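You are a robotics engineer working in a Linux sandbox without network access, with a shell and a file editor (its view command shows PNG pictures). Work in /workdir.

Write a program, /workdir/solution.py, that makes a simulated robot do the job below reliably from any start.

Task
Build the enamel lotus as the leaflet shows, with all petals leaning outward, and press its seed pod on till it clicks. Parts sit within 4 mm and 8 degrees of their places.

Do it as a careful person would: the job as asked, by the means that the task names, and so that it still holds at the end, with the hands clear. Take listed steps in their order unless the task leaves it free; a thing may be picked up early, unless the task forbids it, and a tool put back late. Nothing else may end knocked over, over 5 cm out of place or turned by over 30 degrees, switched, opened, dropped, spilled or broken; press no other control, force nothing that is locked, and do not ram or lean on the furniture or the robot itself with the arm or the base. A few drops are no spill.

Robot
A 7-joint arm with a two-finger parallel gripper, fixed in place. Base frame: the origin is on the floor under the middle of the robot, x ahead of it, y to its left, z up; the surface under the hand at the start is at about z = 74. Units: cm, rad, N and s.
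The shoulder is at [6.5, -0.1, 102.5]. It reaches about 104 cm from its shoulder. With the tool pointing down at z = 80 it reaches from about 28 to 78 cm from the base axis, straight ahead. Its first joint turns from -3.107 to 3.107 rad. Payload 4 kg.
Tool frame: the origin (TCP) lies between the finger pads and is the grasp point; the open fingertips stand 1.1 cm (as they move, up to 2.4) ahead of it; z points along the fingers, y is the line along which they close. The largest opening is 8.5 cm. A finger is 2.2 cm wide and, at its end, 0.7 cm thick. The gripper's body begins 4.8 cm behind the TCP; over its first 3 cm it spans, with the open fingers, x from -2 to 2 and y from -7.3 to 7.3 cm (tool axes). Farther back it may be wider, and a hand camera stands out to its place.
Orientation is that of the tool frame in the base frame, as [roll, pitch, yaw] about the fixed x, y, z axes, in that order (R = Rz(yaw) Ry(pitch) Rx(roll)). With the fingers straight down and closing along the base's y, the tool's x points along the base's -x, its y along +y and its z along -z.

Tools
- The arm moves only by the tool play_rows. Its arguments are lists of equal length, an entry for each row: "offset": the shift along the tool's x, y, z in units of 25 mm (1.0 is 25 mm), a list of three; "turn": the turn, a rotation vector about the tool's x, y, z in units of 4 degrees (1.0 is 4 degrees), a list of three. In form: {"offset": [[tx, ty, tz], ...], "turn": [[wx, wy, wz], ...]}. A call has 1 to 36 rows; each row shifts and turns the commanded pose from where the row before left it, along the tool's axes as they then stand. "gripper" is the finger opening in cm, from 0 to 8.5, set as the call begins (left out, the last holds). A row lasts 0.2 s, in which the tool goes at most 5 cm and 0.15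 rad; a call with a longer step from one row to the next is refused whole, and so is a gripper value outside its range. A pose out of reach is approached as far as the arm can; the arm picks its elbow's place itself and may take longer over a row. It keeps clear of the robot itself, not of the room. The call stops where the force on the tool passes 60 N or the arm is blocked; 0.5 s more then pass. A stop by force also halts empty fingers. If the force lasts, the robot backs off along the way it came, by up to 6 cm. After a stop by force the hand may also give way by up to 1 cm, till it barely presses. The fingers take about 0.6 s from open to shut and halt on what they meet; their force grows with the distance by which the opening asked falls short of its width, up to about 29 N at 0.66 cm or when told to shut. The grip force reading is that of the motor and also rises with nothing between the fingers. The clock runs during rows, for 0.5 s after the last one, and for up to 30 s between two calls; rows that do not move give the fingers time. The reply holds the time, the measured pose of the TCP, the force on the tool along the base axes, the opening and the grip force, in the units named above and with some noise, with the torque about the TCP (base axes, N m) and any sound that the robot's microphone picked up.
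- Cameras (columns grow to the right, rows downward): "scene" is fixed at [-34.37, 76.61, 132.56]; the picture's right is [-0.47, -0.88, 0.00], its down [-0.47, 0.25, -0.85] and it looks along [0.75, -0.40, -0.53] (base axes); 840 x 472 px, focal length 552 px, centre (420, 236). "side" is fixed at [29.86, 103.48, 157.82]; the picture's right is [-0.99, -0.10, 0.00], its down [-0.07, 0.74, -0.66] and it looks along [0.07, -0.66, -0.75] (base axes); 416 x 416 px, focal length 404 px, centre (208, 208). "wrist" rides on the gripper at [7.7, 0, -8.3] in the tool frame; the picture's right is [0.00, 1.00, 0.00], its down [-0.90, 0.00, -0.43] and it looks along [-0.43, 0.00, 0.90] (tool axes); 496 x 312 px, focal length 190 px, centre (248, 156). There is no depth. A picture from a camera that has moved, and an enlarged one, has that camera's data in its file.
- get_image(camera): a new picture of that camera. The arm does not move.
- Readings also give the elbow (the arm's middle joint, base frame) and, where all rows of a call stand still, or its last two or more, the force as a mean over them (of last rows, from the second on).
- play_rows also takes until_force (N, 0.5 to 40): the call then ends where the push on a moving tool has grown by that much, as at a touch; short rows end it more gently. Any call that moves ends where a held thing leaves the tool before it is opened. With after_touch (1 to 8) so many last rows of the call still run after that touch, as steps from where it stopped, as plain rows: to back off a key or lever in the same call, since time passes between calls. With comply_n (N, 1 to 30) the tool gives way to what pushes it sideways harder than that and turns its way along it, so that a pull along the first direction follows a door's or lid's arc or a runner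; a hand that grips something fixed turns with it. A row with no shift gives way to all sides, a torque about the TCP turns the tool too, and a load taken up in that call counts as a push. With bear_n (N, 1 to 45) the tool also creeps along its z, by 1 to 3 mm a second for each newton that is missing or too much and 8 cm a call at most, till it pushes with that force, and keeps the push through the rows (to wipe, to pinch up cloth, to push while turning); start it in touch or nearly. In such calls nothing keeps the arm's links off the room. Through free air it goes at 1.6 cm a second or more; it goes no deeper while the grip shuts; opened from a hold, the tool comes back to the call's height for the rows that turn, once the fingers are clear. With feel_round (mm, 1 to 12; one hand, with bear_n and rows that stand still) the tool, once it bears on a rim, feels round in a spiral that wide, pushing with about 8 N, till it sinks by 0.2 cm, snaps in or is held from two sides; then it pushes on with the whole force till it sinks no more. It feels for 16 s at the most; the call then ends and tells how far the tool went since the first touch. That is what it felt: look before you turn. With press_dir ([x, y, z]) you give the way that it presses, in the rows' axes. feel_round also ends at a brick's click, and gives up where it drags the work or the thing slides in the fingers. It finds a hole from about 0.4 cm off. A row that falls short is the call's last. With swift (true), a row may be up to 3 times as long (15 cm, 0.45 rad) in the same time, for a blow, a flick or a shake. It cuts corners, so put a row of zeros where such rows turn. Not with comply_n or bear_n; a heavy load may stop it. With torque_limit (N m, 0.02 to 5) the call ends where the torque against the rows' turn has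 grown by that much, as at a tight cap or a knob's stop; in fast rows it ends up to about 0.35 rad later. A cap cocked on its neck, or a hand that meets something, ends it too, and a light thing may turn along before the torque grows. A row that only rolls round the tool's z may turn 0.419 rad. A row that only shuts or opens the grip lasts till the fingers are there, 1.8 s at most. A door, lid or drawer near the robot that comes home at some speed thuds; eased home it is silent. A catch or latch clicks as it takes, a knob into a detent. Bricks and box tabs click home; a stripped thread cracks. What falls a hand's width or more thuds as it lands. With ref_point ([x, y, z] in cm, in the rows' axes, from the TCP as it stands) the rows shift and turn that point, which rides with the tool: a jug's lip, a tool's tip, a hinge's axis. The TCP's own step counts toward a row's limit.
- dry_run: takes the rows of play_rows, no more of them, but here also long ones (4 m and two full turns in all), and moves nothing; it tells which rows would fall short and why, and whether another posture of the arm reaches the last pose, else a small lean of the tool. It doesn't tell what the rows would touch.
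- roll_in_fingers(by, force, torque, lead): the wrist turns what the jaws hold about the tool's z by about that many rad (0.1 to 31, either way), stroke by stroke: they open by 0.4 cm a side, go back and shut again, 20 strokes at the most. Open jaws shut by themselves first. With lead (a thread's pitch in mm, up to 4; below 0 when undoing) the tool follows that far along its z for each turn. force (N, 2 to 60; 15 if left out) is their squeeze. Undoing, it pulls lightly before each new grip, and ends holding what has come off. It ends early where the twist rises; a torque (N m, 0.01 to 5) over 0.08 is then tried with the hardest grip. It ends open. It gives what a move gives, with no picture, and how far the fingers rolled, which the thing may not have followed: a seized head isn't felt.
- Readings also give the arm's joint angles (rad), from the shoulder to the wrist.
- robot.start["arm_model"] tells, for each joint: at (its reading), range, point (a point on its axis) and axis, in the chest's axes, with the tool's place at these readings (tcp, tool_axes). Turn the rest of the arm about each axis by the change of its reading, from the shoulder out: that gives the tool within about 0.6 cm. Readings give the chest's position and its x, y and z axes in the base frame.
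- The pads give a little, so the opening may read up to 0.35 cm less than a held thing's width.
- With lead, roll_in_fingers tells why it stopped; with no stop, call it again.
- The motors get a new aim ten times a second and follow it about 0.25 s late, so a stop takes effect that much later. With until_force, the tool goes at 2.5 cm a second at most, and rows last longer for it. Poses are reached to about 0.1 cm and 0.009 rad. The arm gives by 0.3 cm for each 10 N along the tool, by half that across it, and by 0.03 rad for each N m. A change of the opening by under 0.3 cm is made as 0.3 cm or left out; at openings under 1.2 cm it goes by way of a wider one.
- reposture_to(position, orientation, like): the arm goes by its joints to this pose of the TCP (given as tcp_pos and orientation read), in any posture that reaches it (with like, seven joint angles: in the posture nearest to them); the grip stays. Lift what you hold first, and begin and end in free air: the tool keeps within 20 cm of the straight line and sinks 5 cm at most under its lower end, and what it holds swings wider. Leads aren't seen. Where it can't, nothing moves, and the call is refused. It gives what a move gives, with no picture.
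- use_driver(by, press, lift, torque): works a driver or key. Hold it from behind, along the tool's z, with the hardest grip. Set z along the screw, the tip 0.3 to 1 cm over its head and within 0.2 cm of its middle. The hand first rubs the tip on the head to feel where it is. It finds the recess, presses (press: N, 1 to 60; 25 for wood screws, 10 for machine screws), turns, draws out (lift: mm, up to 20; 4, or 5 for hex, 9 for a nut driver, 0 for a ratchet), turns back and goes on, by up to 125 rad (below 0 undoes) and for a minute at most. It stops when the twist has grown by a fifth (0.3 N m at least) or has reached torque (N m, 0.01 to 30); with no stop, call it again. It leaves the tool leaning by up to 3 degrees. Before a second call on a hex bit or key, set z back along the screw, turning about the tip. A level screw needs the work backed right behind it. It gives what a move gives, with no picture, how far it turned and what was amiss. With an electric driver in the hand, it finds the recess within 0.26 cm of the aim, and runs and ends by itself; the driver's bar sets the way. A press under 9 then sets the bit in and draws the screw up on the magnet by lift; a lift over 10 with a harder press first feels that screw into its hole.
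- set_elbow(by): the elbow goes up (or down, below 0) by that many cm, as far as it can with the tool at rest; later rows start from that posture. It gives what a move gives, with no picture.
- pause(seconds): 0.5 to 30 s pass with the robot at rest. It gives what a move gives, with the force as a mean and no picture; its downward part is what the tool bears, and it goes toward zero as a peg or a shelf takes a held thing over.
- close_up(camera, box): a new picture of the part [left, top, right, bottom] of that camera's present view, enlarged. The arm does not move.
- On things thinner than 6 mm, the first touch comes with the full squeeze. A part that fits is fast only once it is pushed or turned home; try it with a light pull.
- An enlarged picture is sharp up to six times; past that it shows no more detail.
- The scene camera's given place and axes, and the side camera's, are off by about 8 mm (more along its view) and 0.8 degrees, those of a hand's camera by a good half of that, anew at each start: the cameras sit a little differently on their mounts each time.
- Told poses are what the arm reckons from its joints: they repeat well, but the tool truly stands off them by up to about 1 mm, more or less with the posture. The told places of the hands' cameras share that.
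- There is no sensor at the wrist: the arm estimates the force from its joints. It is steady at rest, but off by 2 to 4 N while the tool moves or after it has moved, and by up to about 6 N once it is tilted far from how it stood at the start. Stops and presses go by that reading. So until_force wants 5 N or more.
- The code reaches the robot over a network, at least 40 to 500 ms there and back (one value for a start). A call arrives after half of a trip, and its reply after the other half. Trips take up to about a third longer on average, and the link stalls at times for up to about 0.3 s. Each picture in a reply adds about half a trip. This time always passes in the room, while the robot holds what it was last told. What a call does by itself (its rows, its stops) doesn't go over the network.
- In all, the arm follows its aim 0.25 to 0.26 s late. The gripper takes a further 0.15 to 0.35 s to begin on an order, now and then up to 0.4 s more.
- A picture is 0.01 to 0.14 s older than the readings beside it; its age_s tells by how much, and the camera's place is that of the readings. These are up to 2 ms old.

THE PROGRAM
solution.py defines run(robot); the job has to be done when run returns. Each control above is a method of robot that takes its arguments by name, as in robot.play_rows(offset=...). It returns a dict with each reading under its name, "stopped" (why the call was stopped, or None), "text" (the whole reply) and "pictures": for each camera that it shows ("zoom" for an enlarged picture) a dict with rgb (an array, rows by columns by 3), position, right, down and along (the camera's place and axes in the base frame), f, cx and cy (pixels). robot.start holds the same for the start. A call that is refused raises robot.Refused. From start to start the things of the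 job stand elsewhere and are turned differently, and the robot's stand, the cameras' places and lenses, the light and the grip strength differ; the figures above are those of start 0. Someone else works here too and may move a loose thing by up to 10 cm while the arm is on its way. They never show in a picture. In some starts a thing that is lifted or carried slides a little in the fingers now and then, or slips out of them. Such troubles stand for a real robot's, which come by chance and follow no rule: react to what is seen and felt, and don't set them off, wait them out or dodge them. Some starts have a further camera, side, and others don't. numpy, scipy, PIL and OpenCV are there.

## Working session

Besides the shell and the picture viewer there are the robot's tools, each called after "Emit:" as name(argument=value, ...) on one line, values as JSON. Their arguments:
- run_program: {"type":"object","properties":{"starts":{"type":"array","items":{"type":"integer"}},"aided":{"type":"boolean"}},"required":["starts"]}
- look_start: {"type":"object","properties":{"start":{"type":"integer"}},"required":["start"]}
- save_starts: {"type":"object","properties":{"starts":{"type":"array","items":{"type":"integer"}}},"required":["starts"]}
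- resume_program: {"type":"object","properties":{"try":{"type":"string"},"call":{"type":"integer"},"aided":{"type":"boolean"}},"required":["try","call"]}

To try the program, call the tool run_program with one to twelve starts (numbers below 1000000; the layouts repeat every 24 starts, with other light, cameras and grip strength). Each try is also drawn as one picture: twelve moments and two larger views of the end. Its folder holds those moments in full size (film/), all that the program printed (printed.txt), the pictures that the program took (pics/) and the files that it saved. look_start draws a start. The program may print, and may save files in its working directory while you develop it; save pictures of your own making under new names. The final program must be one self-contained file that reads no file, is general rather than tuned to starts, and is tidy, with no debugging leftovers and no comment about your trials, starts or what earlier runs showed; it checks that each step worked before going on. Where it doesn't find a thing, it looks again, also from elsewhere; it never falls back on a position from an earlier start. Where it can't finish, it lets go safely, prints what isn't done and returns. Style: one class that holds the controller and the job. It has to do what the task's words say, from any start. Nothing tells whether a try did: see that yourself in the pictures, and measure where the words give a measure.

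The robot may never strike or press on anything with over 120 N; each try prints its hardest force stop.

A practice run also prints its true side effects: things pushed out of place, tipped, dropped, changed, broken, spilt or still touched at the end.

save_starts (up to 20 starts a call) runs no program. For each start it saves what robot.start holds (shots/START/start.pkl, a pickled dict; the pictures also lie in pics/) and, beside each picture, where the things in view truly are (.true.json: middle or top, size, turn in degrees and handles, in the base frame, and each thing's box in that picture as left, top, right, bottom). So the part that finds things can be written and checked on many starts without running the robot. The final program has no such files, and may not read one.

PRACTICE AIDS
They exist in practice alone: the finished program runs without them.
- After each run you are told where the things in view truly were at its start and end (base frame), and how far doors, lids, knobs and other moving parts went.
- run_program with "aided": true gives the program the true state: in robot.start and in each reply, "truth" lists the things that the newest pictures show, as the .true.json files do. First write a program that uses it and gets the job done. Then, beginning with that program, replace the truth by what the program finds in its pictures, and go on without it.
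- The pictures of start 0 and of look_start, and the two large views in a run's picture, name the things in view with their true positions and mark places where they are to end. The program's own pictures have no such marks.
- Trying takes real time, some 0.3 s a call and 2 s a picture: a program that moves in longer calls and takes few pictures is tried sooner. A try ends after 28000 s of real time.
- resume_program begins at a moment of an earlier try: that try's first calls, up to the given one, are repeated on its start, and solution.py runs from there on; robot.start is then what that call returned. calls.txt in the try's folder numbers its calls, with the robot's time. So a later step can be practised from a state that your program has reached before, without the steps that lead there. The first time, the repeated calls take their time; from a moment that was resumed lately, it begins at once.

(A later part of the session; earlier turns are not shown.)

```bash
cd /workdir && ls dev && wc -l dev/p?.py dev/c?.py
```

```text
D0.npy
base.py
c1.py
c2.py
c2_old.txt
c3.py
c3_022.txt
c3_old.txt
cal.py
dbg.py
e1.py
e2.py
e3.py
e4.py
e5.py
e6.py
e7.py
e8.py
e9.py
ed.py
f1.py
first.pkl
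fitmodel.py
fitpod.py
fv.py
held27.pkl
ins.py
ins_022.pkl
ins_fits.pkl
mk.sh
mkins.py
model_L.pkl
model_S.pkl
moved.py
off.py
ov.py
ov2.py
p1.py
p2.py
p3.py
p3_old.py
p4.py
p5.py
p6.py
parts.pkl
podfirst.py
podviews.pkl
sh.py
shapes.txt
show.py
slips.py
solution_022.txt
t1.py
t10.py
t11.py
t12.py
t13.py
t14.py
t15.py
t16.py
t17.py
t18.py
t19.py
t2.py
t20.py
t21.py
t22.pkl
t22.py
t23.py
t24.py
t25.py
t26.py
t27.py
t28.py
t29.py
t3.py
t30.py
t31.py
t32.py
t33.py
t34.py
t35.py
t36.py
t37.py
t38.py
t39.py
t4.py
t40.py
t41.py
t42.py
t43.py
t44.py
t45.py
t46.py
t47.py
t48.py
t49.py
t5.py
t50.py
t6.py
t7.py
t8.py
t9.py
   192 dev/p1.py
   158 dev/p2.py
   365 dev/p3.py
   125 dev/p4.py
   194 dev/p5.py
    89 dev/p6.py
   300 dev/c1.py
   274 dev/c2.py
   488 dev/c3.py
  2185 total
```

```bash
cd /workdir && cat dev/p1.py dev/p2.py
```

```text
"""Builds the enamel lotus: five large petals, five small petals, then the seed pod.

All lengths are in cm. Poses are 4 x 4 matrices in the base frame unless said otherwise.
"""
from functools import lru_cache
from itertools import product
from types import SimpleNamespace as Record

import cv2
import numpy as np
from scipy.interpolate import CubicSpline
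from scipy.ndimage import gaussian_filter1d
from scipy.optimize import least_squares
from scipy.spatial import cKDTree
from scipy.spatial.transform import Rotation

rad = np.radians
UP = np.array([0.0, 0.0, 1.0])


# ---------------------------------------------------------------- geometry

def unit(v):
    v = np.asarray(v, float)
    return v / np.maximum(np.linalg.norm(v, axis=-1, keepdims=True), 1e-12)


def rot(vector):
    return cv2.Rodrigues(np.asarray(vector, float))[0]


def rot_vector(R):
    return Rotation.from_matrix(R).as_rotvec()


def pose(R=np.eye(3), p=(0, 0, 0)):
    T = np.eye(4)
    T[:3, :3], T[:3, 3] = R, p
    return T


def flat_pose(p, yaw):
    return pose(rot([0, 0, yaw]), p)


def inverse(T):
    return pose(T[:3, :3].T, -T[:3, :3].T @ T[:3, 3])


def apply(T, points):
    return np.asarray(points) @ T[:3, :3].T + T[:3, 3]


def shifted(T, by):
    return pose(T[:3, :3], T[:3, 3] + by)


def angle_between(a, b):
    return float(np.arccos(np.clip(unit(a) @ unit(b), -1, 1)))


def turn_between(A, B):
    return float(np.linalg.norm(rot_vector(A[:3, :3].T @ B[:3, :3])))


def heading(v):
    return float(np.arctan2(v[1], v[0]))


def level(angle):
    return np.array([np.cos(angle), np.sin(angle), 0.0])


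def grid(*axes):
    return np.stack(np.meshgrid(*axes, indexing="ij"), -1).reshape(-1, len(axes))


def box_points(low, high, step):
    return grid(*[np.linspace(a, b, int(np.ceil((b - a) / step)) + 1) for a, b in zip(low, high)])


# ---------------------------------------------------------------- the parts

# A petal's frame sits under its collar, z up the tab, x the way the blade leans. Its rim, middle
# zone and yellow heart are each given along the blade: (from, to, half widths, heights).
PETAL_SHAPES = {
    "large": dict(lean=46.4, borders=[
        (0.550, 6.917,
         [0.701, 1.211, 1.661, 2.049, 2.360, 2.568, 2.654, 2.599, 2.407, 2.078, 1.640, 1.085, 0.325],
         [-0.030, -0.055, -0.005, 0.090, 0.199, 0.291, 0.341, 0.338, 0.277, 0.182, 0.091, 0.041, 0.068]),
        (1.285, 5.070,
         [0.805, 1.043, 1.232, 1.333, 1.330, 1.216, 0.989, 0.644, 0.151],
         [-0.071, -0.075, -0.091, -0.116, -0.147, -0.180, -0.212, -0.240, -0.260]),
        (0.600, 2.826,
         [0.470, 0.539, 0.660, 0.707, 0.641, 0.472, 0.189],
         [0.049, -0.023, -0.091, -0.155, -0.215, -0.272, -0.324]),
    ]),
    "small": dict(lean=22.7, borders=[
        (0.550, 6.585,
         [0.617, 0.967, 1.326, 1.632, 1.873, 2.041, 2.107, 2.066, 1.916, 1.653, 1.308, 0.876, 0.275],
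         [-0.006, -0.066, -0.058, -0.005, 0.069, 0.140, 0.190, 0.215, 0.215, 0.204, 0.206, 0.242, 0.335]),
        (1.220, 4.866,
         [0.653, 0.845, 0.994, 1.073, 1.075, 0.985, 0.800, 0.523, 0.108],
         [-0.029, -0.047, -0.065, -0.079, -0.090, -0.095, -0.092, -0.081, -0.059]),
        (0.600, 2.682,
         [0.363, 0.401, 0.516, 0.561, 0.508, 0.385, 0.171],
         [0.071, 0.010, -0.046, -0.096, -0.140, -0.179, -0.212]),
    ]),
}
# The pod's frame sits under its ferrule, z toward the seeds. Its profile lists (z, radius).
POD_PROFILE = np.array([(0, 0), (0, 1.1), (1.28, 1.08), (2.65, 1.585), (4.26, 1.585), (4.42, 1.53),
                        (4.56, 1.2), (4.56, 0)])
SEEDS = 4.54 * UP + np.array([0 * UP] + [0.945 * level(a) for a in rad(np.arange(0, 360, 60))])
SEED_RADIUS = 0.245
# The tab and the collar, as rectangles (half x, half y, z) from below.
TAB_RINGS = ((0.13, 0.38, -1.42), (0.25, 0.5, -1.19), (0.25, 0.5, 0.0))
COLLAR_RINGS = ((0.39, 0.67, 0.02), (0.39, 0.67, 0.39))
RIM_RADIUS, RIM_FOOT, BLADE_THICKNESS = 0.132, 0.88, 0.2
TAB_LENGTH = 1.4
TAB_END = -TAB_LENGTH * UP
TABLE_HEIGHT = 74.0
NAMES = {"large": "large petal", "small": "small petal", "pod": "seed pod"}
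WANTED = {"large": 5, "small": 5, "pod": 1}
PLATE_HEIGHT, PLATE_RADIUS, PEG_HEIGHT = 7.8, 5.71, 1.3
PLATE_COLOUR = np.array([82.0, 145.0, 86.0])
SLOT_RING = {"large": (4.6, 0.0), "small": (2.7, rad(36))}
FELT_HEIGHT, RACK_HEIGHT, BOARD_HALF = 0.9, 2.5, 12.0
RACKS = [((-10.5, -9.65), (10.5, -7.35)), ((-10.5, 0.35), (2.0, 2.65))]
RACK_SLOTS = [(-8.6, -8.5), (0.0, -8.5), (8.6, -8.5), (-8.6, 1.5), (0.0, 1.5)]


def petal_model(lean, borders):
    """The painted borders of a petal, the points of its body and the place to hold it."""
    s, c = np.sin(rad(lean)), np.cos(rad(lean))
    blade = pose(np.array([[s, 0, -c], [0, 1, 0], [c, 0, s]]), [0.025, 0, 0.35])
    curves = []
    for (first, last, widths, heights), count in zip(borders, (44, 26, 14)):
        u = np.linspace(first, last, count)
        spline = CubicSpline(np.linspace(first, last, len(widths)), np.c_[widths, heights])
        curves.append(np.c_[u, spline(u)])

    def terms(p):
        u, v = p[:, 0], p[:, 1] ** 2
        return np.c_[u ** 0, u, u ** 2, u ** 3, v, v * u, v * u ** 2]

    known = np.vstack(curves)
    surface = np.linalg.lstsq(terms(known), known[:, 2], rcond=None)[0]
    rows = []
    for zone, curve in enumerate(curves):
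        for side in (1, -1):
            p = curve * [1, side, 1]
            along = unit(np.gradient(p, axis=0))
            slope = [(terms(p + d) - terms(p)) @ surface / 0.01 for d in 0.01 * np.eye(3)[:2]]
            out = side * unit(np.cross(np.c_[-slope[0], -slope[1], np.ones(len(p))], along))
            rows.append((p, along, out, side * np.cross(along, out), np.full(len(p), zone)))
    p, along, out, face, zone = (np.concatenate(column) for column in zip(*rows))
    rim = curves[0]
    inside = grid(np.arange(0.2, rim[-1, 0], 0.35), np.arange(-2.8, 2.81, 0.35), [0.0])
    inside = inside[np.abs(inside[:, 1]) < np.interp(inside[:, 0], rim[:, 0], rim[:, 1]) - 0.15]
    inside[:, 2] = terms(inside) @ surface - 0.08
    stem = np.vstack([box_points((-0.15, -0.4, -1.3), (0.15, 0.4, 0), 0.4),
                      box_points((-0.3, -0.58, 0.1), (0.3, 0.58, 0.32), 0.4)])
    widest = rim[rim[:, 1].argmax()]
    R = blade[:3, :3]
    return Record(
        points=apply(blade, p), along=along @ R.T, out=out @ R.T, face=face @ R.T, zone=zone,
        body=np.vstack([apply(blade, p[zone == 0][::2]), apply(blade, inside), stem]),
        waist=apply(blade, widest * [1, 0, 1]), width=2 * widest[1], blade=blade,
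        heart=apply(blade, [1.75, 0, -0.15]), middle=apply(blade, [3.4, 0, -0.25]))


def pod_model():
    rings = [(z, np.interp(z, *POD_PROFILE[1:-1].T)) for z in np.linspace(0, POD_PROFILE[-1, 0], 12)]
    body = [r * level(a) + z * UP for z, r in rings + [(4.56, 0.6)] for a in rad(np.arange(0, 360, 18))]
    return Record(body=np.array(body), waist=3.45 * UP, width=2 * POD_PROFILE[:, 1].max(), middle=2.6 * UP)


PETALS = {kind: petal_model(**shape) for kind, shape in PETAL_SHAPES.items()}
MODELS = {**PETALS, "pod": pod_model()}


def slot_poses(kind):
    """Where petals of this kind sit, in the frame of the stand's plate."""
    radius, first = SLOT_RING[kind]
    return [flat_pose(radius * level(a), a) for a in first + rad(72) * np.arange(5)]


# A petal leans out by its slot's play.
SAG = pose(rot([0, 0.055, 0]), [0.06, 0, 0.02])
# Where each part comes to rest on the plate, in the leaflet's order.
SEATS = {(kind, k): slot @ SAG for kind in PETALS for k, slot in enumerate(slot_poses(kind))}
SEATS["pod", 0] = pose()


# ---------------------------------------------------------------- the hand and the arm

WRIST_BACK, UPPER_ARM, FOREARM = 30.95, 42.08, 31.43
WIDE_OPEN, BACK_OFF, WALL_MARGIN = 8.5, 6.0, 2.0
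SHOULDER_TURN = 2.0  # Farther round, the upper arm comes to the robot's own mast.

# The wrist camera's nominal place in the tool frame.
WRIST_CAMERA = pose(rot([0, -0.4444, 0]) @ rot([0, 0, np.pi / 2]), [7.668, 0, -8.29])


def fingertip(opening):
    """How far the fingertips stand ahead of the TCP."""
    return np.sqrt(5.75 ** 2 - (opening / 2 - 0.57) ** 2) - 3.3


@lru_cache(maxsize=None)
def hand_boxes(opening, shut):
    """Boxes round the hand, in the tool frame, as it closes from `opening` to `shut`.

    The two pads come first, then the rest of the fingers and the palm, then what lies behind.
    """
    inner, outer = shut / 2, opening / 2
    tip, back = fingertip(shut), fingertip(opening)
    boxes = []

    def box(x, y, z):
        low, high = np.sort([x, y, z], axis=1).T
        boxes.append((pose(p=(low + high) / 2), (high - low) / 2))

    def link(a, b, half_width):
        along = unit([0, *np.subtract(b, a)])
        frame = pose(np.c_[[1, 0, 0], np.cross(along, [1, 0, 0]), along], [0, *np.add(a, b) / 2])
        boxes.append((frame, np.array([half_width, 0.65, np.linalg.norm(np.subtract(b, a)) / 2 + 0.5])))

    for s in (1, -1):
        box((-1.1, 1.1), (s * inner, s * (outer + 0.72)), (back - 3.75, tip))
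    for s in (1, -1):
        box((-0.8, 0.8), (s * (outer + 0.6), s * (outer + 1.35)), (back - 3.75, tip - 0.65))
    for s in (1, -1):
        box((-1.45, 1.45), (s * (inner + 0.1), s * (outer + 1.6)), (back - 5.3, tip - 3.6))
    for s in (1, -1):
        link((s * (outer + 2.7), back - 5.0), (s * (5.8 + 0.1 * opening), -6.6 - 0.28 * opening), 1.5)
        link((s * (outer + 0.8), back - 4.6), (s * 1.3, -7.7), 1.95)
    box((-1.9, 1.9), (-4.3, 4.3), (-10.5, -5.0))
    box((-3.9, 3.9), (-3.9, 3.9), (-17, -10.3))
    box((-4.6, 4.6), (-4.6, 4.6), (-26, -17))
    box((-5, 5), (-5, 5), (-36, -26))
    box((-5.5, -3), (-1.8, 1.8), (-12.4, -8.5))
    box((3.5, 10.4), (-1.6, 1.6), (-13, -8.3))
    box((3, 8.2), (-4.6, 4.6), (-17.2, -13.8))
    frames, halves = (np.array(column) for column in zip(*boxes))
    corners = np.vstack([apply(f, grid(*[(-1, 1)] * 3) * h) for f, h in boxes])
    return Record(axes=frames[:, :3, :3], centres=frames[:, None, :3, 3], halves=halves[:, None], corners=corners)


@lru_cache(maxsize=None)
def finger_boxes(opening, shut):
    """The same for the fingers' ends alone."""
    hand = hand_boxes(opening, shut)
    return Record(axes=hand.axes[:6], centres=hand.centres[:6], halves=hand.halves[:6], corners=hand.corners[:48])


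def box_distances(hand, points):
    """Distance of each point (tool frame) from each of the hand's boxes; below 0 inside."""
    beyond = np.abs((points - hand.centres) @ hand.axes) - hand.halves
    return np.linalg.norm(np.maximum(beyond, 0), axis=2) + np.minimum(beyond.max(2), 0)


def behind_fingers(hand, eye, points):
    """Which points (tool frame) the fingers or the palm hide from the eye."""
    axes, centres, halves = hand.axes[:11], hand.centres[:11], hand.halves[:11]
    start, way = (eye - centres) @ axes, (points - eye) @ axes + 1e-9
    first, second = (-halves - start) / way, (halves - start) / way
    enter, leave = np.minimum(first, second).max(2), np.maximum(first, second).min(2)
    return ((enter < leave) & (enter < 0.98) & (leave > 0)).any(0)


def tool_pose(reading):
    return pose(Rotation.from_euler("xyz", reading["orientation"]).as_matrix(), reading["tcp_pos"])


def arm_chain(start):
    model = start["arm_model"]
    chest = pose(np.array(start["chest axes"]).T, start["chest position"])
    tool = pose(Rotation.from_matrix(np.array(model["tool_axes"]).T).as_matrix(), model["tcp"])
    points = apply(chest, model["point"])
    limits = np.array(model["range"])
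    limits[0] = limits[0].clip(-SHOULDER_TURN, SHOULDER_TURN)
    return Record(at=np.array(model["at"]), limits=limits, points=points, tool=chest @ tool,
                  axes=unit(model["axis"]) @ chest[:3, :3].T, shoulder=np.r_[points[0, :2], points[1, 2]])


def forward(chain, q):
    """The tool's pose, and the joints' points and axes, at these joint angles."""
    R, shift, points, axes = np.eye(3), np.zeros(3), [], []
    for point, axis, angle in zip(chain.points, chain.axes, q - chain.at):
        points.append(R @ point + shift)
        axes.append(R @ axis)
        R = R @ rot(axis * angle)
        shift = points[-1] - R @ point
    return pose(R, shift) @ chain.tool, np.array(points), np.array(axes)


def solve_arm(chain, T, q, margin=0.06):
    """Joint angles near `q` that reach the pose, or None."""
    low, high = chain.limits.T + [[margin], [-margin]]
    q = np.clip(q, low, high)
    for _ in range(40):
        reached, points, axes = forward(chain, q)
        error = np.r_[T[:3, 3] - reached[:3, 3], 30 * rot_vector(T[:3, :3] @ reached[:3, :3].T)]
        if np.linalg.norm(error) < 0.05:
            return q
        J = np.vstack([np.cross(axes, reached[:3, 3] - points).T, 30 * axes.T])
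        for _ in range(2):
            step = J.T @ np.linalg.solve(J @ J.T + 2 * np.eye(6), error)
            J[:, ((q <= low) & (step < 0)) | ((q >= high) & (step > 0))] = 0
        q = np.clip(q + step * min(1, 0.3 / np.abs(step).max()), low, high)
    return None


def plain_posture(chain, T):
    """Rough joint angles for a pose with the elbow on top, or None where it is out of reach."""
    wrist = T[:3, 3] - WRIST_BACK * T[:3, 2] - chain.shoulder
    out, distance = np.hypot(*wrist[:2]), np.linalg.norm(wrist)
    if out < 20 or not 28 < distance < 72:
        return None
    elbow = np.arccos((distance ** 2 - UPPER_ARM ** 2 - FOREARM ** 2) / (2 * UPPER_ARM * FOREARM))
    lean = np.arctan2(out, wrist[2]) - np.arctan2(FOREARM * np.sin(elbow), UPPER_ARM + FOREARM * np.cos(elbow))
    R = (rot([0, 0, heading(wrist)]) @ rot([0, lean + elbow, 0])).T @ T[:3, :3]
    bend = np.arccos(np.clip(R[2, 2], -1, 1))
    if bend > 1.85:
        return None
    side = 1 if R[0, 2] > -0.25 * abs(R[1, 2]) else -1
    twist = -heading(side * R[:, 2]) * min(1, bend / 0.7)
    R = (rot([0, 0, -twist]) @ rot([0, side * bend, 0])).T @ R
    return np.array([heading(wrist), lean, 0, elbow, twist, side * bend, -heading(-R[:, 0])])


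def posture_along(chain, path):
    """Joint angles at the first pose of a path from which the arm can follow all of it, or None."""
    q = plain_posture(chain, path[-1])
    for T in path[::-1]:
        q = None if q is None else solve_arm(chain, T, q, margin=0.22)
    return None if q is None or abs(q[2]) > 0.9 else q


def looking_pose(target, distance, side, slant, spin, above=0.28):
    """The tool's pose that puts the camera `distance` from the target.

    The camera stands toward the heading `side`, `slant` off the vertical. The picture's down points
    toward the heading `spin`, and the target shows `above` (rad) over its middle, clear of the fingers.
    """
    along = -np.sin(slant) * level(side) - np.cos(slant) * UP
    right = unit(np.cross(level(spin), along))
    camera = pose(np.c_[right, np.cross(along, right), along] @ rot([-above, 0, 0]), target - distance * along)
    return camera @ inverse(WRIST_CAMERA)
```

```bash
cd /workdir && cat dev/p3.py dev/p4.py
```

```text
# ---------------------------------------------------------------- pictures

def make_view(picture, mount=np.eye(4), hand=None, place=WRIST_CAMERA[:3, 3], gains=1.0):
    """A picture with its camera's pose. `place` is where on the tool the camera is told to be; `mount` corrects it."""
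    axes = Rotation.from_matrix(np.array([picture[k] for k in ("right", "down", "along")]).T).as_matrix()
    told = pose(axes, picture["position"])
    return Record(rgb=np.float32(gains * np.asarray(picture["rgb"])), f=picture["f"], hand=hand,
                  centre=np.array([picture["cx"], picture["cy"]]) - 0.5, told=told, camera=told @ mount,
                  tool=told @ inverse(pose(WRIST_CAMERA[:3, :3], place)))


def remounted(view, mount):
    return Record(**{**vars(view), "camera": view.told @ mount, "hand": None})


def carried(view, by):
    """The same view with its camera and the hand moved."""
    return Record(**{**vars(view), "camera": by @ view.camera, "tool": by @ view.tool})


def from_tool(view):
    """The same view with its camera's pose given in the tool frame."""
    return carried(view, inverse(view.tool))


def project(view, points):
    local = apply(inverse(view.camera), points)
    return local[..., :2] / np.maximum(local[..., 2:], 0.5) * view.f + view.centre


def on_level(view, pixel, height):
    """The point at this height that shows at this pixel."""
    ray = view.camera[:3, :3] @ np.r_[(pixel - view.centre) / view.f, 1]
    return view.camera[:3, 3] + ray * (height - view.camera[2, 3]) / min(ray[2], -1e-3)


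def in_frame(view, points):
    pixels = project(view, points)
    ahead = (points - view.camera[:3, 3]) @ view.camera[:3, 2] > 2
    return ahead & (pixels > 2).all(-1) & (pixels < np.array(view.rgb.shape[1::-1]) - 3).all(-1)


def in_sight(view, points, others=()):
    """Which points are in the picture and hidden neither by the hand nor by the points `others`."""
    eye = view.camera[:3, 3]
    seen = in_frame(view, points)
    if view.hand:
        back = inverse(view.tool)
        seen[seen] = ~behind_fingers(view.hand, apply(back, eye), apply(back, points[seen]))
    if len(others) and seen.any():
        distance = np.linalg.norm(points[seen] - eye, axis=1)
        near = cKDTree(unit(others - eye)).query(unit(points[seen] - eye), 8,
                                                 distance_upper_bound=0.27 / distance.mean())[1]
        seen[seen] = np.r_[np.linalg.norm(others - eye, axis=1), np.inf][near].min(1) > distance - 0.35
    return seen


def sample(view, image, points):
    """An image's values where the points (rows by columns by 3) show; 0 outside the picture."""
    spots = np.where(in_frame(view, points)[..., None], project(view, points), -9).astype(np.float32)
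    return cv2.remap(image.astype(np.float32), spots[..., 0], spots[..., 1], cv2.INTER_LINEAR)


def level_cells(centre, half, step):
    """A square grid of points on the level of `centre`."""
    steps = np.arange(-round(half / step), round(half / step) + 1) * step
    return grid(steps, steps, [0.0]).reshape(len(steps), len(steps), 3) + centre


def is_green(rgb):
    return (rgb[..., 1] > 1.22 * rgb[..., 0] + 4) & (rgb[..., 1] > 1.12 * rgb[..., 2] + 4)


def green_discs(views, centre, half):
    """Places on the level of `centre` where the views show a green disc like the plate, best first."""
    cells = level_cells(centre, half, 0.5)
    radius = np.linalg.norm(level_cells(np.zeros(3), PLATE_RADIUS + 2.5, 0.5), axis=2)
    inside, outside = radius < PLATE_RADIUS, (radius > PLATE_RADIUS + 0.8) & (radius < PLATE_RADIUS + 2.5)
    kernel = inside / inside.sum() - outside / outside.sum()
    score = sum(cv2.filter2D(sample(view, is_green(view.rgb), cells), -1, kernel) for view in views)
    found = []
    while len(found) < 3 and score.max() > 0.2:
        found.append(cells[np.unravel_index(score.argmax(), score.shape)])
        score[np.linalg.norm(cells - found[-1], axis=2) < 10] = 0
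    return found


def colour_gains(sightings):
    """The gains that give the plate its own colour in these (view, plate) pairs, whatever the light and the camera."""
    rings = np.array([[radius * level(a) for a in rad(np.arange(0, 360, 6))] for radius in (1.5, 3.65, 5.3)])
    colours = [sample(view, view.rgb, apply(plate, rings)) for view, plate in sightings]
    return PLATE_COLOUR / np.median(colours, axis=(0, 1, 2))


def match_slots(view, centre):
    """The plate's pose, near `centre`, that best puts its slots on dark spots."""
    scale = view.f / np.linalg.norm(centre - view.camera[:3, 3])
    bright = view.rgb[..., 1]
    dark = cv2.GaussianBlur(bright, (0, 0), 0.6 * scale) - cv2.GaussianBlur(bright, (0, 0), 0.2 * scale)
    slots = np.array([T[:3, 3] for kind in PETALS for T in slot_poses(kind)])
    places = level_cells(centre, 2.4, 0.2).reshape(-1, 1, 3)
    best = []
    for yaw in rad(np.arange(0, 72, 2.0)):
        score = np.minimum(sample(view, dark, places + slots @ rot([0, 0, yaw]).T), 25).sum(1)
        best.append((score.max(), flat_pose(places[score.argmax(), 0], yaw)))
    return max(best, key=lambda pair: pair[0])[1]


# ---------------------------------------------------------------- fitting outlines to pictures
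#
# An outline is a function of the eye's place (in the part's frame) that gives the visible edge
# points, their directions along and out, and the colour change expected on the way out
# (zeros where any change will do).

ZONE_COLOURS = {"large": np.array([[0, 1, -1], [-0.7, 1, 0], [0.5, -1, 0.5]]),
                "small": np.array([[0, 0.8, -1], [-1, 1, 0], [0.5, -1, 0.5]])}
POD_COLOURS = np.array([-0.5, -0.3, 1.0])
FERRULE_COLOURS = np.array([0, 1.0, -1.0])
SEED_COLOURS = np.array([1.0, 0.3, -0.5])
BRIGHTER = np.full(3, 0.5)
COARSE = (0.8, 0.6, 0.5, 0.4, 0.3, 0.2, 0.15)
FINE = (0.3, 0.2, 0.15, 0.1, 0.08, 0.08)
CLOSE = (0.35, 0.3, 0.25, 0.2, 0.15, 0.12, 0.1, 0.1, 0.08, 0.08)
ANYHOW = (1, 1, 1, 1, 1, 1)
UPRIGHT = (0, 0, 1, 1, 1, 1)
ON_TABLE = (0, 0, 1, 1, 1, 0)
SHIFTING = (0, 0, 0, 1, 1, 0)
SLIDING = (0, 0, 0, 1, 1, 1)
PIVOTING = (0, 1, 0, 1, 1, 1)


def petal_outline(kind):
    m = PETALS[kind]

    def outline(eye):
        sight = unit(eye - m.points)
        facing = (sight * m.face).sum(1)
        side = np.sign(np.median(facing))
        face = side * m.face
        swing = np.maximum(RIM_FOOT, np.arctan2((sight * m.out).sum(1), side * facing))[:, None]
        on_rim = RIM_RADIUS * (np.sin(swing) * face - np.cos(swing) * m.out)
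        points = m.points + np.where(m.zone[:, None] == 0, on_rim, (side < 0) * BLADE_THICKNESS * face)
        seen = side * facing > 0.3
        return points[seen], m.along[seen], m.out[seen], ZONE_COLOURS[kind][m.zone[seen]]
    return outline


def stem_edges():
    """Points along the edges of a petal's tab and collar, their ways, and the normals of the faces that meet there."""
    rows = []
    for rings in (TAB_RINGS, COLLAR_RINGS):
        corners = np.array([[(x, y, z), (-x, y, z), (-x, -y, z), (x, -y, z)] for x, y, z in rings])
        sides = unit(np.cross(np.roll(corners, -1, axis=1)[:-1] - corners[:-1], np.diff(corners, axis=0)))
        faces = np.concatenate([[[-UP] * 4], sides, [[UP] * 4]])
        edges = [(corners[j, k], corners[j, (k + 1) % 4], faces[j, k], faces[j + 1, k])
                 for j in range(len(rings) - (rings is TAB_RINGS)) for k in range(4)]
        edges += [(corners[j, k], corners[j + 1, k], sides[j, k - 1], sides[j, k])
                  for j in range(len(sides)) for k in range(4)]
        for a, b, first, second in edges:
            length = np.linalg.norm(b - a)
            rows += [(a + t * unit(b - a), unit(b - a), first, second)
                     for t in np.arange(0.1, length - 0.09, 0.04 if rings is TAB_RINGS else 0.1)]
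    return [np.array(column) for column in zip(*rows)]


def stem_outline(kind):
    """A petal's outline together with the silhouette of its tab and collar, whose colours are unknown."""
    m, blade_outline = PETALS[kind], petal_outline(kind)
    points, along, first, second = stem_edges()
    rim = apply(inverse(m.blade), m.points[(m.zone == 0) & (m.points[:, 1] > 0)])

    def outline(eye):
        sight = unit(eye - points)
        seen = (sight * first).sum(1) * (sight * second).sum(1) < 0
        rays = points[seen] + np.arange(0.1, 7, 0.1)[:, None, None] * sight[seen]
        u, v, w = np.moveaxis(apply(inverse(m.blade), rays), 2, 0)
        hidden = (u > 0.15) & (np.abs(w) < 0.25) & (np.abs(v) < np.interp(u, rim[:, 0], rim[:, 1], right=0) + 0.2)
        hidden |= (points[seen, 2] < -0.01) & (np.abs(rays - 0.2 * UP) < [0.48, 0.75, 0.27]).all(2)
        seen[seen] = ~hidden.any(0)
        stem = points[seen], along[seen], unit(first + second)[seen], np.zeros((seen.sum(), 3))
        return [np.vstack(pair) for pair in zip(blade_outline(eye), stem)]
    return outline


def pod_outline(eye):
    z, r = POD_PROFILE.T
    dz, dr = unit(np.diff(POD_PROFILE, axis=0)).T
    rows = []
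    for face in (1, 2, 3):
        cosine = (r[face] + dr[face] / dz[face] * (eye[2] - z[face])) / max(np.hypot(*eye[:2]), 1e-6)
        for side in (1, -1) if abs(cosine) < 0.97 else ():
            radial = level(heading(eye) + side * np.arccos(cosine))
            ends = [r[k] * radial + z[k] * UP for k in (face, face + 1)]
            rows += [(p, unit(ends[1] - ends[0]), dz[face] * radial - dr[face] * UP, POD_COLOURS)
                     for p in np.linspace(*ends, 10)[1:-1]]
    radial = np.array([level(angle) for angle in heading(eye) + rad(np.arange(5, 360, 10))])
    for ring in range(1, len(z) - 1):
        points = r[ring] * radial + z[ring] * UP
        normals = [dz[face] * radial - dr[face] * UP for face in (ring - 1, ring)]
        below, above = ((normal * unit(eye - points)).sum(1) for normal in normals)
        out = unit(np.abs(above)[:, None] * normals[0] + np.abs(below)[:, None] * normals[1])
        for k in np.flatnonzero(np.minimum(below, above) > 0.3 if ring == 2 else below * above < 0):
            edge = (UP, FERRULE_COLOURS) if ring == 2 else (out[k], POD_COLOURS)
            rows.append((points[k], [-radial[k, 1], radial[k, 0], 0], *edge))
    if unit(eye - SEEDS[0])[2] > 0.35:
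        rows += [(seed + SEED_RADIUS * way, np.cross(UP, way), way, SEED_COLOURS)
                 for seed in SEEDS for way in radial[::4]]
    columns = [np.array(column) for column in zip(*rows)]
    rays = columns[0] + np.arange(0.4, 5, 0.3)[:, None, None] * unit(eye - columns[0])
    hidden = np.hypot(rays[..., 0], rays[..., 1]) < np.interp(rays[..., 2], z[1:-1], r[1:-1], 0, 0) - 0.04
    return [column[~hidden.any(0)] for column in columns]


def slot_edges(slots):
    rows = []
    for slot in slots:
        for axis, half, spread in ((0, 0.265, np.linspace(-0.38, 0.38, 5)), (1, 0.52, (-0.13, 0, 0.13))):
            for sign in (1, -1):
                out, along = sign * slot[:3, axis], slot[:3, 1 - axis]
                rows += [(slot[:3, 3] + half * out + t * along, along, out, BRIGHTER) for t in spread]
    return rows


def fixed_outline(rows):
    columns = [np.array(column) for column in zip(*rows)]
    return lambda eye: columns


OUTLINES = {"large": petal_outline("large"), "small": petal_outline("small"), "pod": pod_outline}
STEM_OUTLINES = {kind: stem_outline(kind) for kind in PETALS}
SLOT_OUTLINE = fixed_outline(slot_edges([np.eye(4)]))
STAND_OUTLINE = fixed_outline(slot_edges(slot_poses("large") + slot_poses("small")))


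def plate_outline(filled):
    """The plate's free slots, and its rim where the wall under it doesn't show."""
    slots = slot_edges([T for kind in PETALS for k, T in enumerate(slot_poses(kind)) if (kind, k) not in filled])

    def outline(eye):
        rim = [(PLATE_RADIUS * level(a), level(a + np.pi / 2), level(a), np.array([1.0, -1.0, 0.0]))
               for a in rad(np.arange(0, 360, 4)) if level(a) @ eye < PLATE_RADIUS + 1]
        return [np.array(column) for column in zip(*slots, *rim)]
    return outline


def points_in_sight(view, T, outline, others):
    return int(in_sight(view, apply(T, outline(apply(inverse(T), view.camera[:3, 3]))[0]), others).sum())


def apparent_shift(view, outline, A, B):
    """How far an outline moves across the line of sight from one pose to another."""
    eye = apply(inverse(A), view.camera[:3, 3])
    points = outline(eye)[0]
    pixels = np.abs(project(view, apply(A, points)) - project(view, apply(B, points))).max(initial=0)
    return pixels * np.linalg.norm(eye) / view.f


def find_edges(view, T, outline, reach, others=()):
    """Searches across each outline point, `reach` cm either way, for its colour change."""
    points, along, out, colours = outline(apply(inverse(T), view.camera[:3, 3]))
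    world = apply(T, points)
    seen = in_sight(view, world, others)
    if seen.sum() < 8:
        return None
    points, world, along, out, colours = (a[seen] for a in (points, world, along, out, colours))
    pixels = project(view, world)
    normals = unit((project(view, world + 0.01 * along @ T[:3, :3].T) - pixels)[:, ::-1] * [1, -1])
    normals *= np.sign(((project(view, world + 0.01 * out @ T[:3, :3].T) - pixels) * normals).sum(1))[:, None]
    scale = view.f / ((world - view.camera[:3, 3]) @ view.camera[:3, 2]).mean()
    span = max(2.0, reach * scale)
    step = max(0.5, span / 16)
    steps = np.arange(-np.ceil(span / step) - 4, np.ceil(span / step) + 5) * step
    spots = (pixels[:, None] + normals[:, None] * steps[:, None]).astype(np.float32)
    samples = cv2.remap(view.rgb, spots[..., 0], spots[..., 1], cv2.INTER_LINEAR, borderMode=cv2.BORDER_REPLICATE)
    change = gaussian_filter1d(samples, 1.8, axis=1, order=1)[:, 4:-4]
    change = np.where(colours.any(1)[:, None], (change * colours[:, None]).sum(2), 1.5 * np.linalg.norm(change, axis=2))
    steps = steps[4:-4]
    best = (change * (1 - 0.4 * (steps / span) ** 2)).argmax(1).clip(1, len(steps) - 2)
    before, peak, after = (change[np.arange(len(best)), best + k] for k in (-1, 0, 1))
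    found = (peak > max(1.2, 0.2 * np.percentile(peak, 70))) & (peak > 0.97 * np.maximum(before, after))
    miss = steps[best] + step * np.clip(0.5 * (before - after) / np.minimum(before - 2 * peak + after, -1e-6), -1, 1)
    return Record(points=points, world=world, normals=normals, miss=miss, found=found, scale=scale,
                  pixels=pixels + normals * miss[:, None])


def fit_outline(views, T, outline, reaches, free=ANYHOW, others=()):
    """Moves a pose till its outline lies on the edges in the views.

    `free` marks the turns about and the shifts along the base axes that may change. Returns the
    pose and the share of the outline in sight that agrees with the pictures.
    """
    free = np.array(free, bool)
    share, tolerance = 0.0, 0.04 if len(views) == 1 else 0.065  # The arm's own error sets views apart.
    for reach in reaches:
        edges = [(view, find_edges(view, T, outline, reach, others)) for view in views]
        edges = [(view, e) for view, e in edges if e]
        if sum(e.found.sum() for _, e in edges) < 12:
            return T, 0.0
        pivot = np.vstack([e.world for _, e in edges]).mean(0)
        slopes, misses, limits = [], [], []
        for view, e in edges:
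            local = apply(inverse(view.camera), e.world)
            pull = np.c_[e.normals, -(e.normals * local[:, :2]).sum(1) / local[:, 2]] * view.f / local[:, 2:]
            pull = pull @ view.camera[:3, :3].T / e.scale
            slopes.append(np.c_[np.cross(e.world - pivot, pull), pull][e.found][:, free])
            misses.append(e.miss[e.found] / e.scale)
            limits.append(np.full(e.found.sum(), max(tolerance, 0.9 / e.scale)))
        slopes, misses, limits = np.vstack(slopes), np.concatenate(misses), np.concatenate(limits)
        damping = np.diag(np.array([8, 8, 8, 0.6, 0.6, 0.6])[free] * reach ** 2)
        move = np.zeros(free.sum())
        for width in (1.0, 0.5, 0.3, 0.2):
            weights = 1 / (1 + ((misses - slopes @ move) / (width * reach)) ** 2) ** 2
            move = np.linalg.solve(slopes.T * weights @ slopes + damping, slopes.T * weights @ misses)
        share = (np.abs(misses - slopes @ move) < limits).sum() / sum(len(e.found) for _, e in edges)
        twist = np.zeros(6)
        twist[free] = move
        R = rot(twist[:3])
        T = pose(R, pivot + twist[3:] - R @ pivot) @ T
    return T, float(share)


def fingers_outline(opening):
    """The pads' rounded ends as the wrist camera sees them, in the tool frame, with the jaws wide open."""
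    X, Y, Z = np.eye(3)
    rows = []
    for s in (1, -1):
        for t in np.linspace(0, 1, 8):
            rows.append(([1.1, s * (opening / 2 + 0.2 + 0.4 * t), 0.65], Y, Z, np.array([1, 0.3, -0.8])))
            rows.append(([1.3 * t - 0.7, s * opening / 2, 1.0], X, -s * Y, BRIGHTER))
    return fixed_outline(rows)


def solve_mount(sightings, opening):
    """The correction of the wrist camera's mount, and the plate's pose, from (view, plate) pairs.

    The slots have to agree from view to view, and the fingertips have to show where they are.
    """
    first = sightings[0][1]
    slots, fingers = [], []
    for view, plate in sightings:
        plate = plate @ flat_pose((0, 0, 0), rad(72) * round(heading(plate[:3, :3].T @ first[:3, 0]) / rad(72)))
        slots.append((view, find_edges(view, plate, STAND_OUTLINE, 0.1)))

    def unpack(x):
        return pose(rot(x[:3]), x[3:6]), flat_pose(first[:3, 3] + x[6:9], heading(first[:, 0]) + x[9])

    def misses(x):
        mount, plate = unpack(x)
        rows = [x[:3] * 8, x[3:6] * 0.1]
        for view, e, T in [(view, e, plate) for view, e in slots] + [(view, e, view.tool) for view, e in fingers]:
            pixels = project(remounted(view, mount), apply(T, e.points))
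            rows.append(((pixels - e.pixels) * e.normals).sum(1)[e.found] / e.scale)
        return np.concatenate(rows)

    x = np.zeros(10)
    for reach in (0.4, 0.15, None):
        result = least_squares(misses, x, loss="soft_l1", f_scale=0.04)
        x = result.x
        if reach:
            views = [remounted(view, unpack(x)[0]) for view, _ in sightings]
            fingers = [(view, find_edges(view, view.tool, fingers_outline(opening), reach)) for view in views]
            fingers = [(view, e) for view, e in fingers if e]
    return (*unpack(x), float(np.median(np.abs(result.fun))))


# ---------------------------------------------------------------- finding the table and what stands on it

LEAFLET_HALF, LEAFLET_HEIGHT, LEAFLET_LEAN = 21.0, 26.5, rad(28)
FELT_BORDER = 0.6


def ramp(x, low, high):
    return np.clip((x - low) / (high - low), 0, 1)


def warmth(view):
    smooth = cv2.GaussianBlur(view.rgb, (0, 0), 0.8)
    return smooth[..., 0] - smooth[..., 2]


def clear_of_hand(view):
    clear = np.ones(view.rgb.shape[:2], np.float32)
    for corners in view.hand.corners.reshape(-1, 8, 3)[:11]:
        cv2.fillConvexPoly(clear, cv2.convexHull(project(view, apply(view.tool, corners)).astype(np.int32)), 0)
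    return clear


def wood_evidence(views):
    """For each view a picture that is 1 on wood, -1 on felt, paper and walls, and 0 on the hand."""
    warm = [warmth(view) for view in views]
    usual = np.percentile(np.concatenate([image.ravel() for image in warm]), 85)
    return [(2 * ramp(image / usual, 0.35, 0.62) - 1) * clear_of_hand(view) for view, image in zip(views, warm)]


def find_table(views, inside):
    """The table top's frame (origin on its near edge, y inward) and its two ends along x."""
    cells = level_cells(inside, 100, 1.0)
    seen = sum(sample(view, clear_of_hand(view), cells) for view in views)
    warm = sum(sample(view, warmth(view).clip(0, 85) * clear_of_hand(view), cells) for view in views)
    offsets, warm = cells[seen > 0.9] - inside, warm[seen > 0.9] / seen[seen > 0.9]

    def sharpest_rise(way, chosen, first, last):
        steps = np.round(offsets[chosen] @ way).astype(int) + 150
        count = np.bincount(steps, None, 301)
        mean = np.bincount(steps, warm[chosen], 301) / np.maximum(count, 1)
        rise = np.convolve(mean, [1, 1, 1, 2, 0, -2, -1, -1, -1], "same")
        rise = (rise * (np.convolve(count < 6, np.ones(9), "same") == 0))[150 + first:150 + last]
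        return rise.max(), float(rise.argmax() + first)

    near = np.linalg.norm(offsets, axis=1) < 55
    angles = heading(inside) + rad(np.arange(-60, 60.1, 1))
    way = level(max(angles, key=lambda a: sharpest_rise(level(a), near, -35, -5)[0]))
    edge = sharpest_rise(way, near, -35, -5)[1]
    frame = flat_pose(inside + edge * way, heading(way) - np.pi / 2)
    band = np.abs(offsets @ way - edge - 16) < 15
    ends = [s * sharpest_rise(s * frame[:3, 0], band, -90, -38)[1] for s in (1, -1)]
    return Record(frame=frame, ends=ends)


def place_template(views, points, signs, places, yaws):
    """The level pose at which points marked 1 show wood and those marked -1 don't, and how well (to 1)."""
    evidence = wood_evidence(views)
    for step, turn in ((1.0, 0.04), (0.6, 0.025), (0.3, 0.012), (0.15, 0.006), (0.15, 0.006)):
        scores = []
        for yaw in yaws:
            spots = places[:, None] + points @ rot([0, 0, yaw]).T
            seen = sum(sample(view, image, spots) for view, image in zip(views, evidence))
            scores.append(np.tanh(seen * 0.7) @ signs / np.abs(signs).sum())
        k, n = np.unravel_index(np.argmax(scores), np.shape(scores))
        best, score = flat_pose(places[n], yaws[k]), float(scores[k][n])
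        places, yaws = level_cells(places[n], 3 * step, step).reshape(-1, 3), yaws[k] + turn * np.arange(-3, 4)
    return best, score


def in_rack(points, margin=0.0):
    return np.any([((points[:, :2] > np.subtract(low, margin)) & (points[:, :2] < np.add(high, margin))).all(1)
                   for low, high in RACKS], axis=0)


def find_board(views, near, half, yaw):
    """A board's pose (on the table, under its middle) within `half` cm of a place, and its score."""
    felt = box_points((-10.6, -10.8, FELT_HEIGHT), (10.6, 10.8, FELT_HEIGHT), 2.7)
    felt = felt[~in_rack(felt, 1.2)]
    racks = np.vstack([box_points((a + 0.8, b + 0.6, RACK_HEIGHT), (c - 0.8, d - 0.6, RACK_HEIGHT), 1.5)
                       for (a, b), (c, d) in RACKS])
    ring = box_points((-13, -13, 0), (13, 13, 0), 2.6)
    ring = ring[np.abs(ring[:, :2]).max(1) > 12]
    signs = np.r_[-np.ones(len(felt)), np.ones(len(racks) + len(ring))]
    places = level_cells(near, half, 2.0).reshape(-1, 3)
    return place_template(views, np.vstack([felt, racks, ring]), signs, places, yaw + rad(np.arange(-40, 41, 8)))


def find_leaflet(views, near, yaw):
    """The leaflet's pose (under the middle of its lower edge, y backward), and its score."""
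    lean = rot([-LEAFLET_LEAN, 0, 0])
    face = box_points((-19.5, 0, 1.5), (19.5, 0, 20), 4.5) @ lean.T
    beside = grid([-22.5, 22.5], [0], np.arange(1, 14, 1.5)) @ lean.T
    before = grid(np.arange(-20, 21, 2), [-1.5], [0])
    signs = np.r_[-0.6 * np.ones(len(face)), np.ones(len(beside) + len(before))]
    places = level_cells(near, 36, 3.0).reshape(-1, 3)
    return place_template(views, np.vstack([face, beside, before]), signs, places, yaw + rad(np.arange(-42, 43, 6)))


def leaflet_distance(leaflet, points):
    """How far points are, at least, from the leaflet and the foot behind it."""
    x, y, z = apply(inverse(leaflet), points).T
    before = z * np.sin(LEAFLET_LEAN) - y * np.cos(LEAFLET_LEAN)
    return np.max([np.abs(x) - LEAFLET_HALF, z - LEAFLET_HEIGHT, before, -y, y - 25], axis=0)


RACK_SLOT_EDGES = slot_edges([flat_pose((x, y, RACK_HEIGHT), np.pi / 2) for x, y in RACK_SLOTS])


def board_outline():
    """The edges of a board's felt, and of its racks' tops and slots."""
    rows = list(RACK_SLOT_EDGES)
    edge = BOARD_HALF - FELT_BORDER
    shapes = [((-edge, -edge), (edge, edge), FELT_HEIGHT, 1)] + [(*rack, RACK_HEIGHT, -1) for rack in RACKS]
    for low, high, z, sign in shapes:
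        corners = np.array([(low[0], low[1], z), (high[0], low[1], z), (high[0], high[1], z), (low[0], high[1], z)])
        for a, b in zip(corners, np.roll(corners, -1, axis=0)):
            along, count = unit(b - a), int(np.linalg.norm(b - a) / 0.7)
            rows += [(a + t * (b - a), along, np.cross(along, UP), sign * np.array([1.0, 0.3, -0.5]))
                     for t in (np.arange(count) + 0.5) / count]
    return fixed_outline(rows)


BOARD_OUTLINE = board_outline()
```

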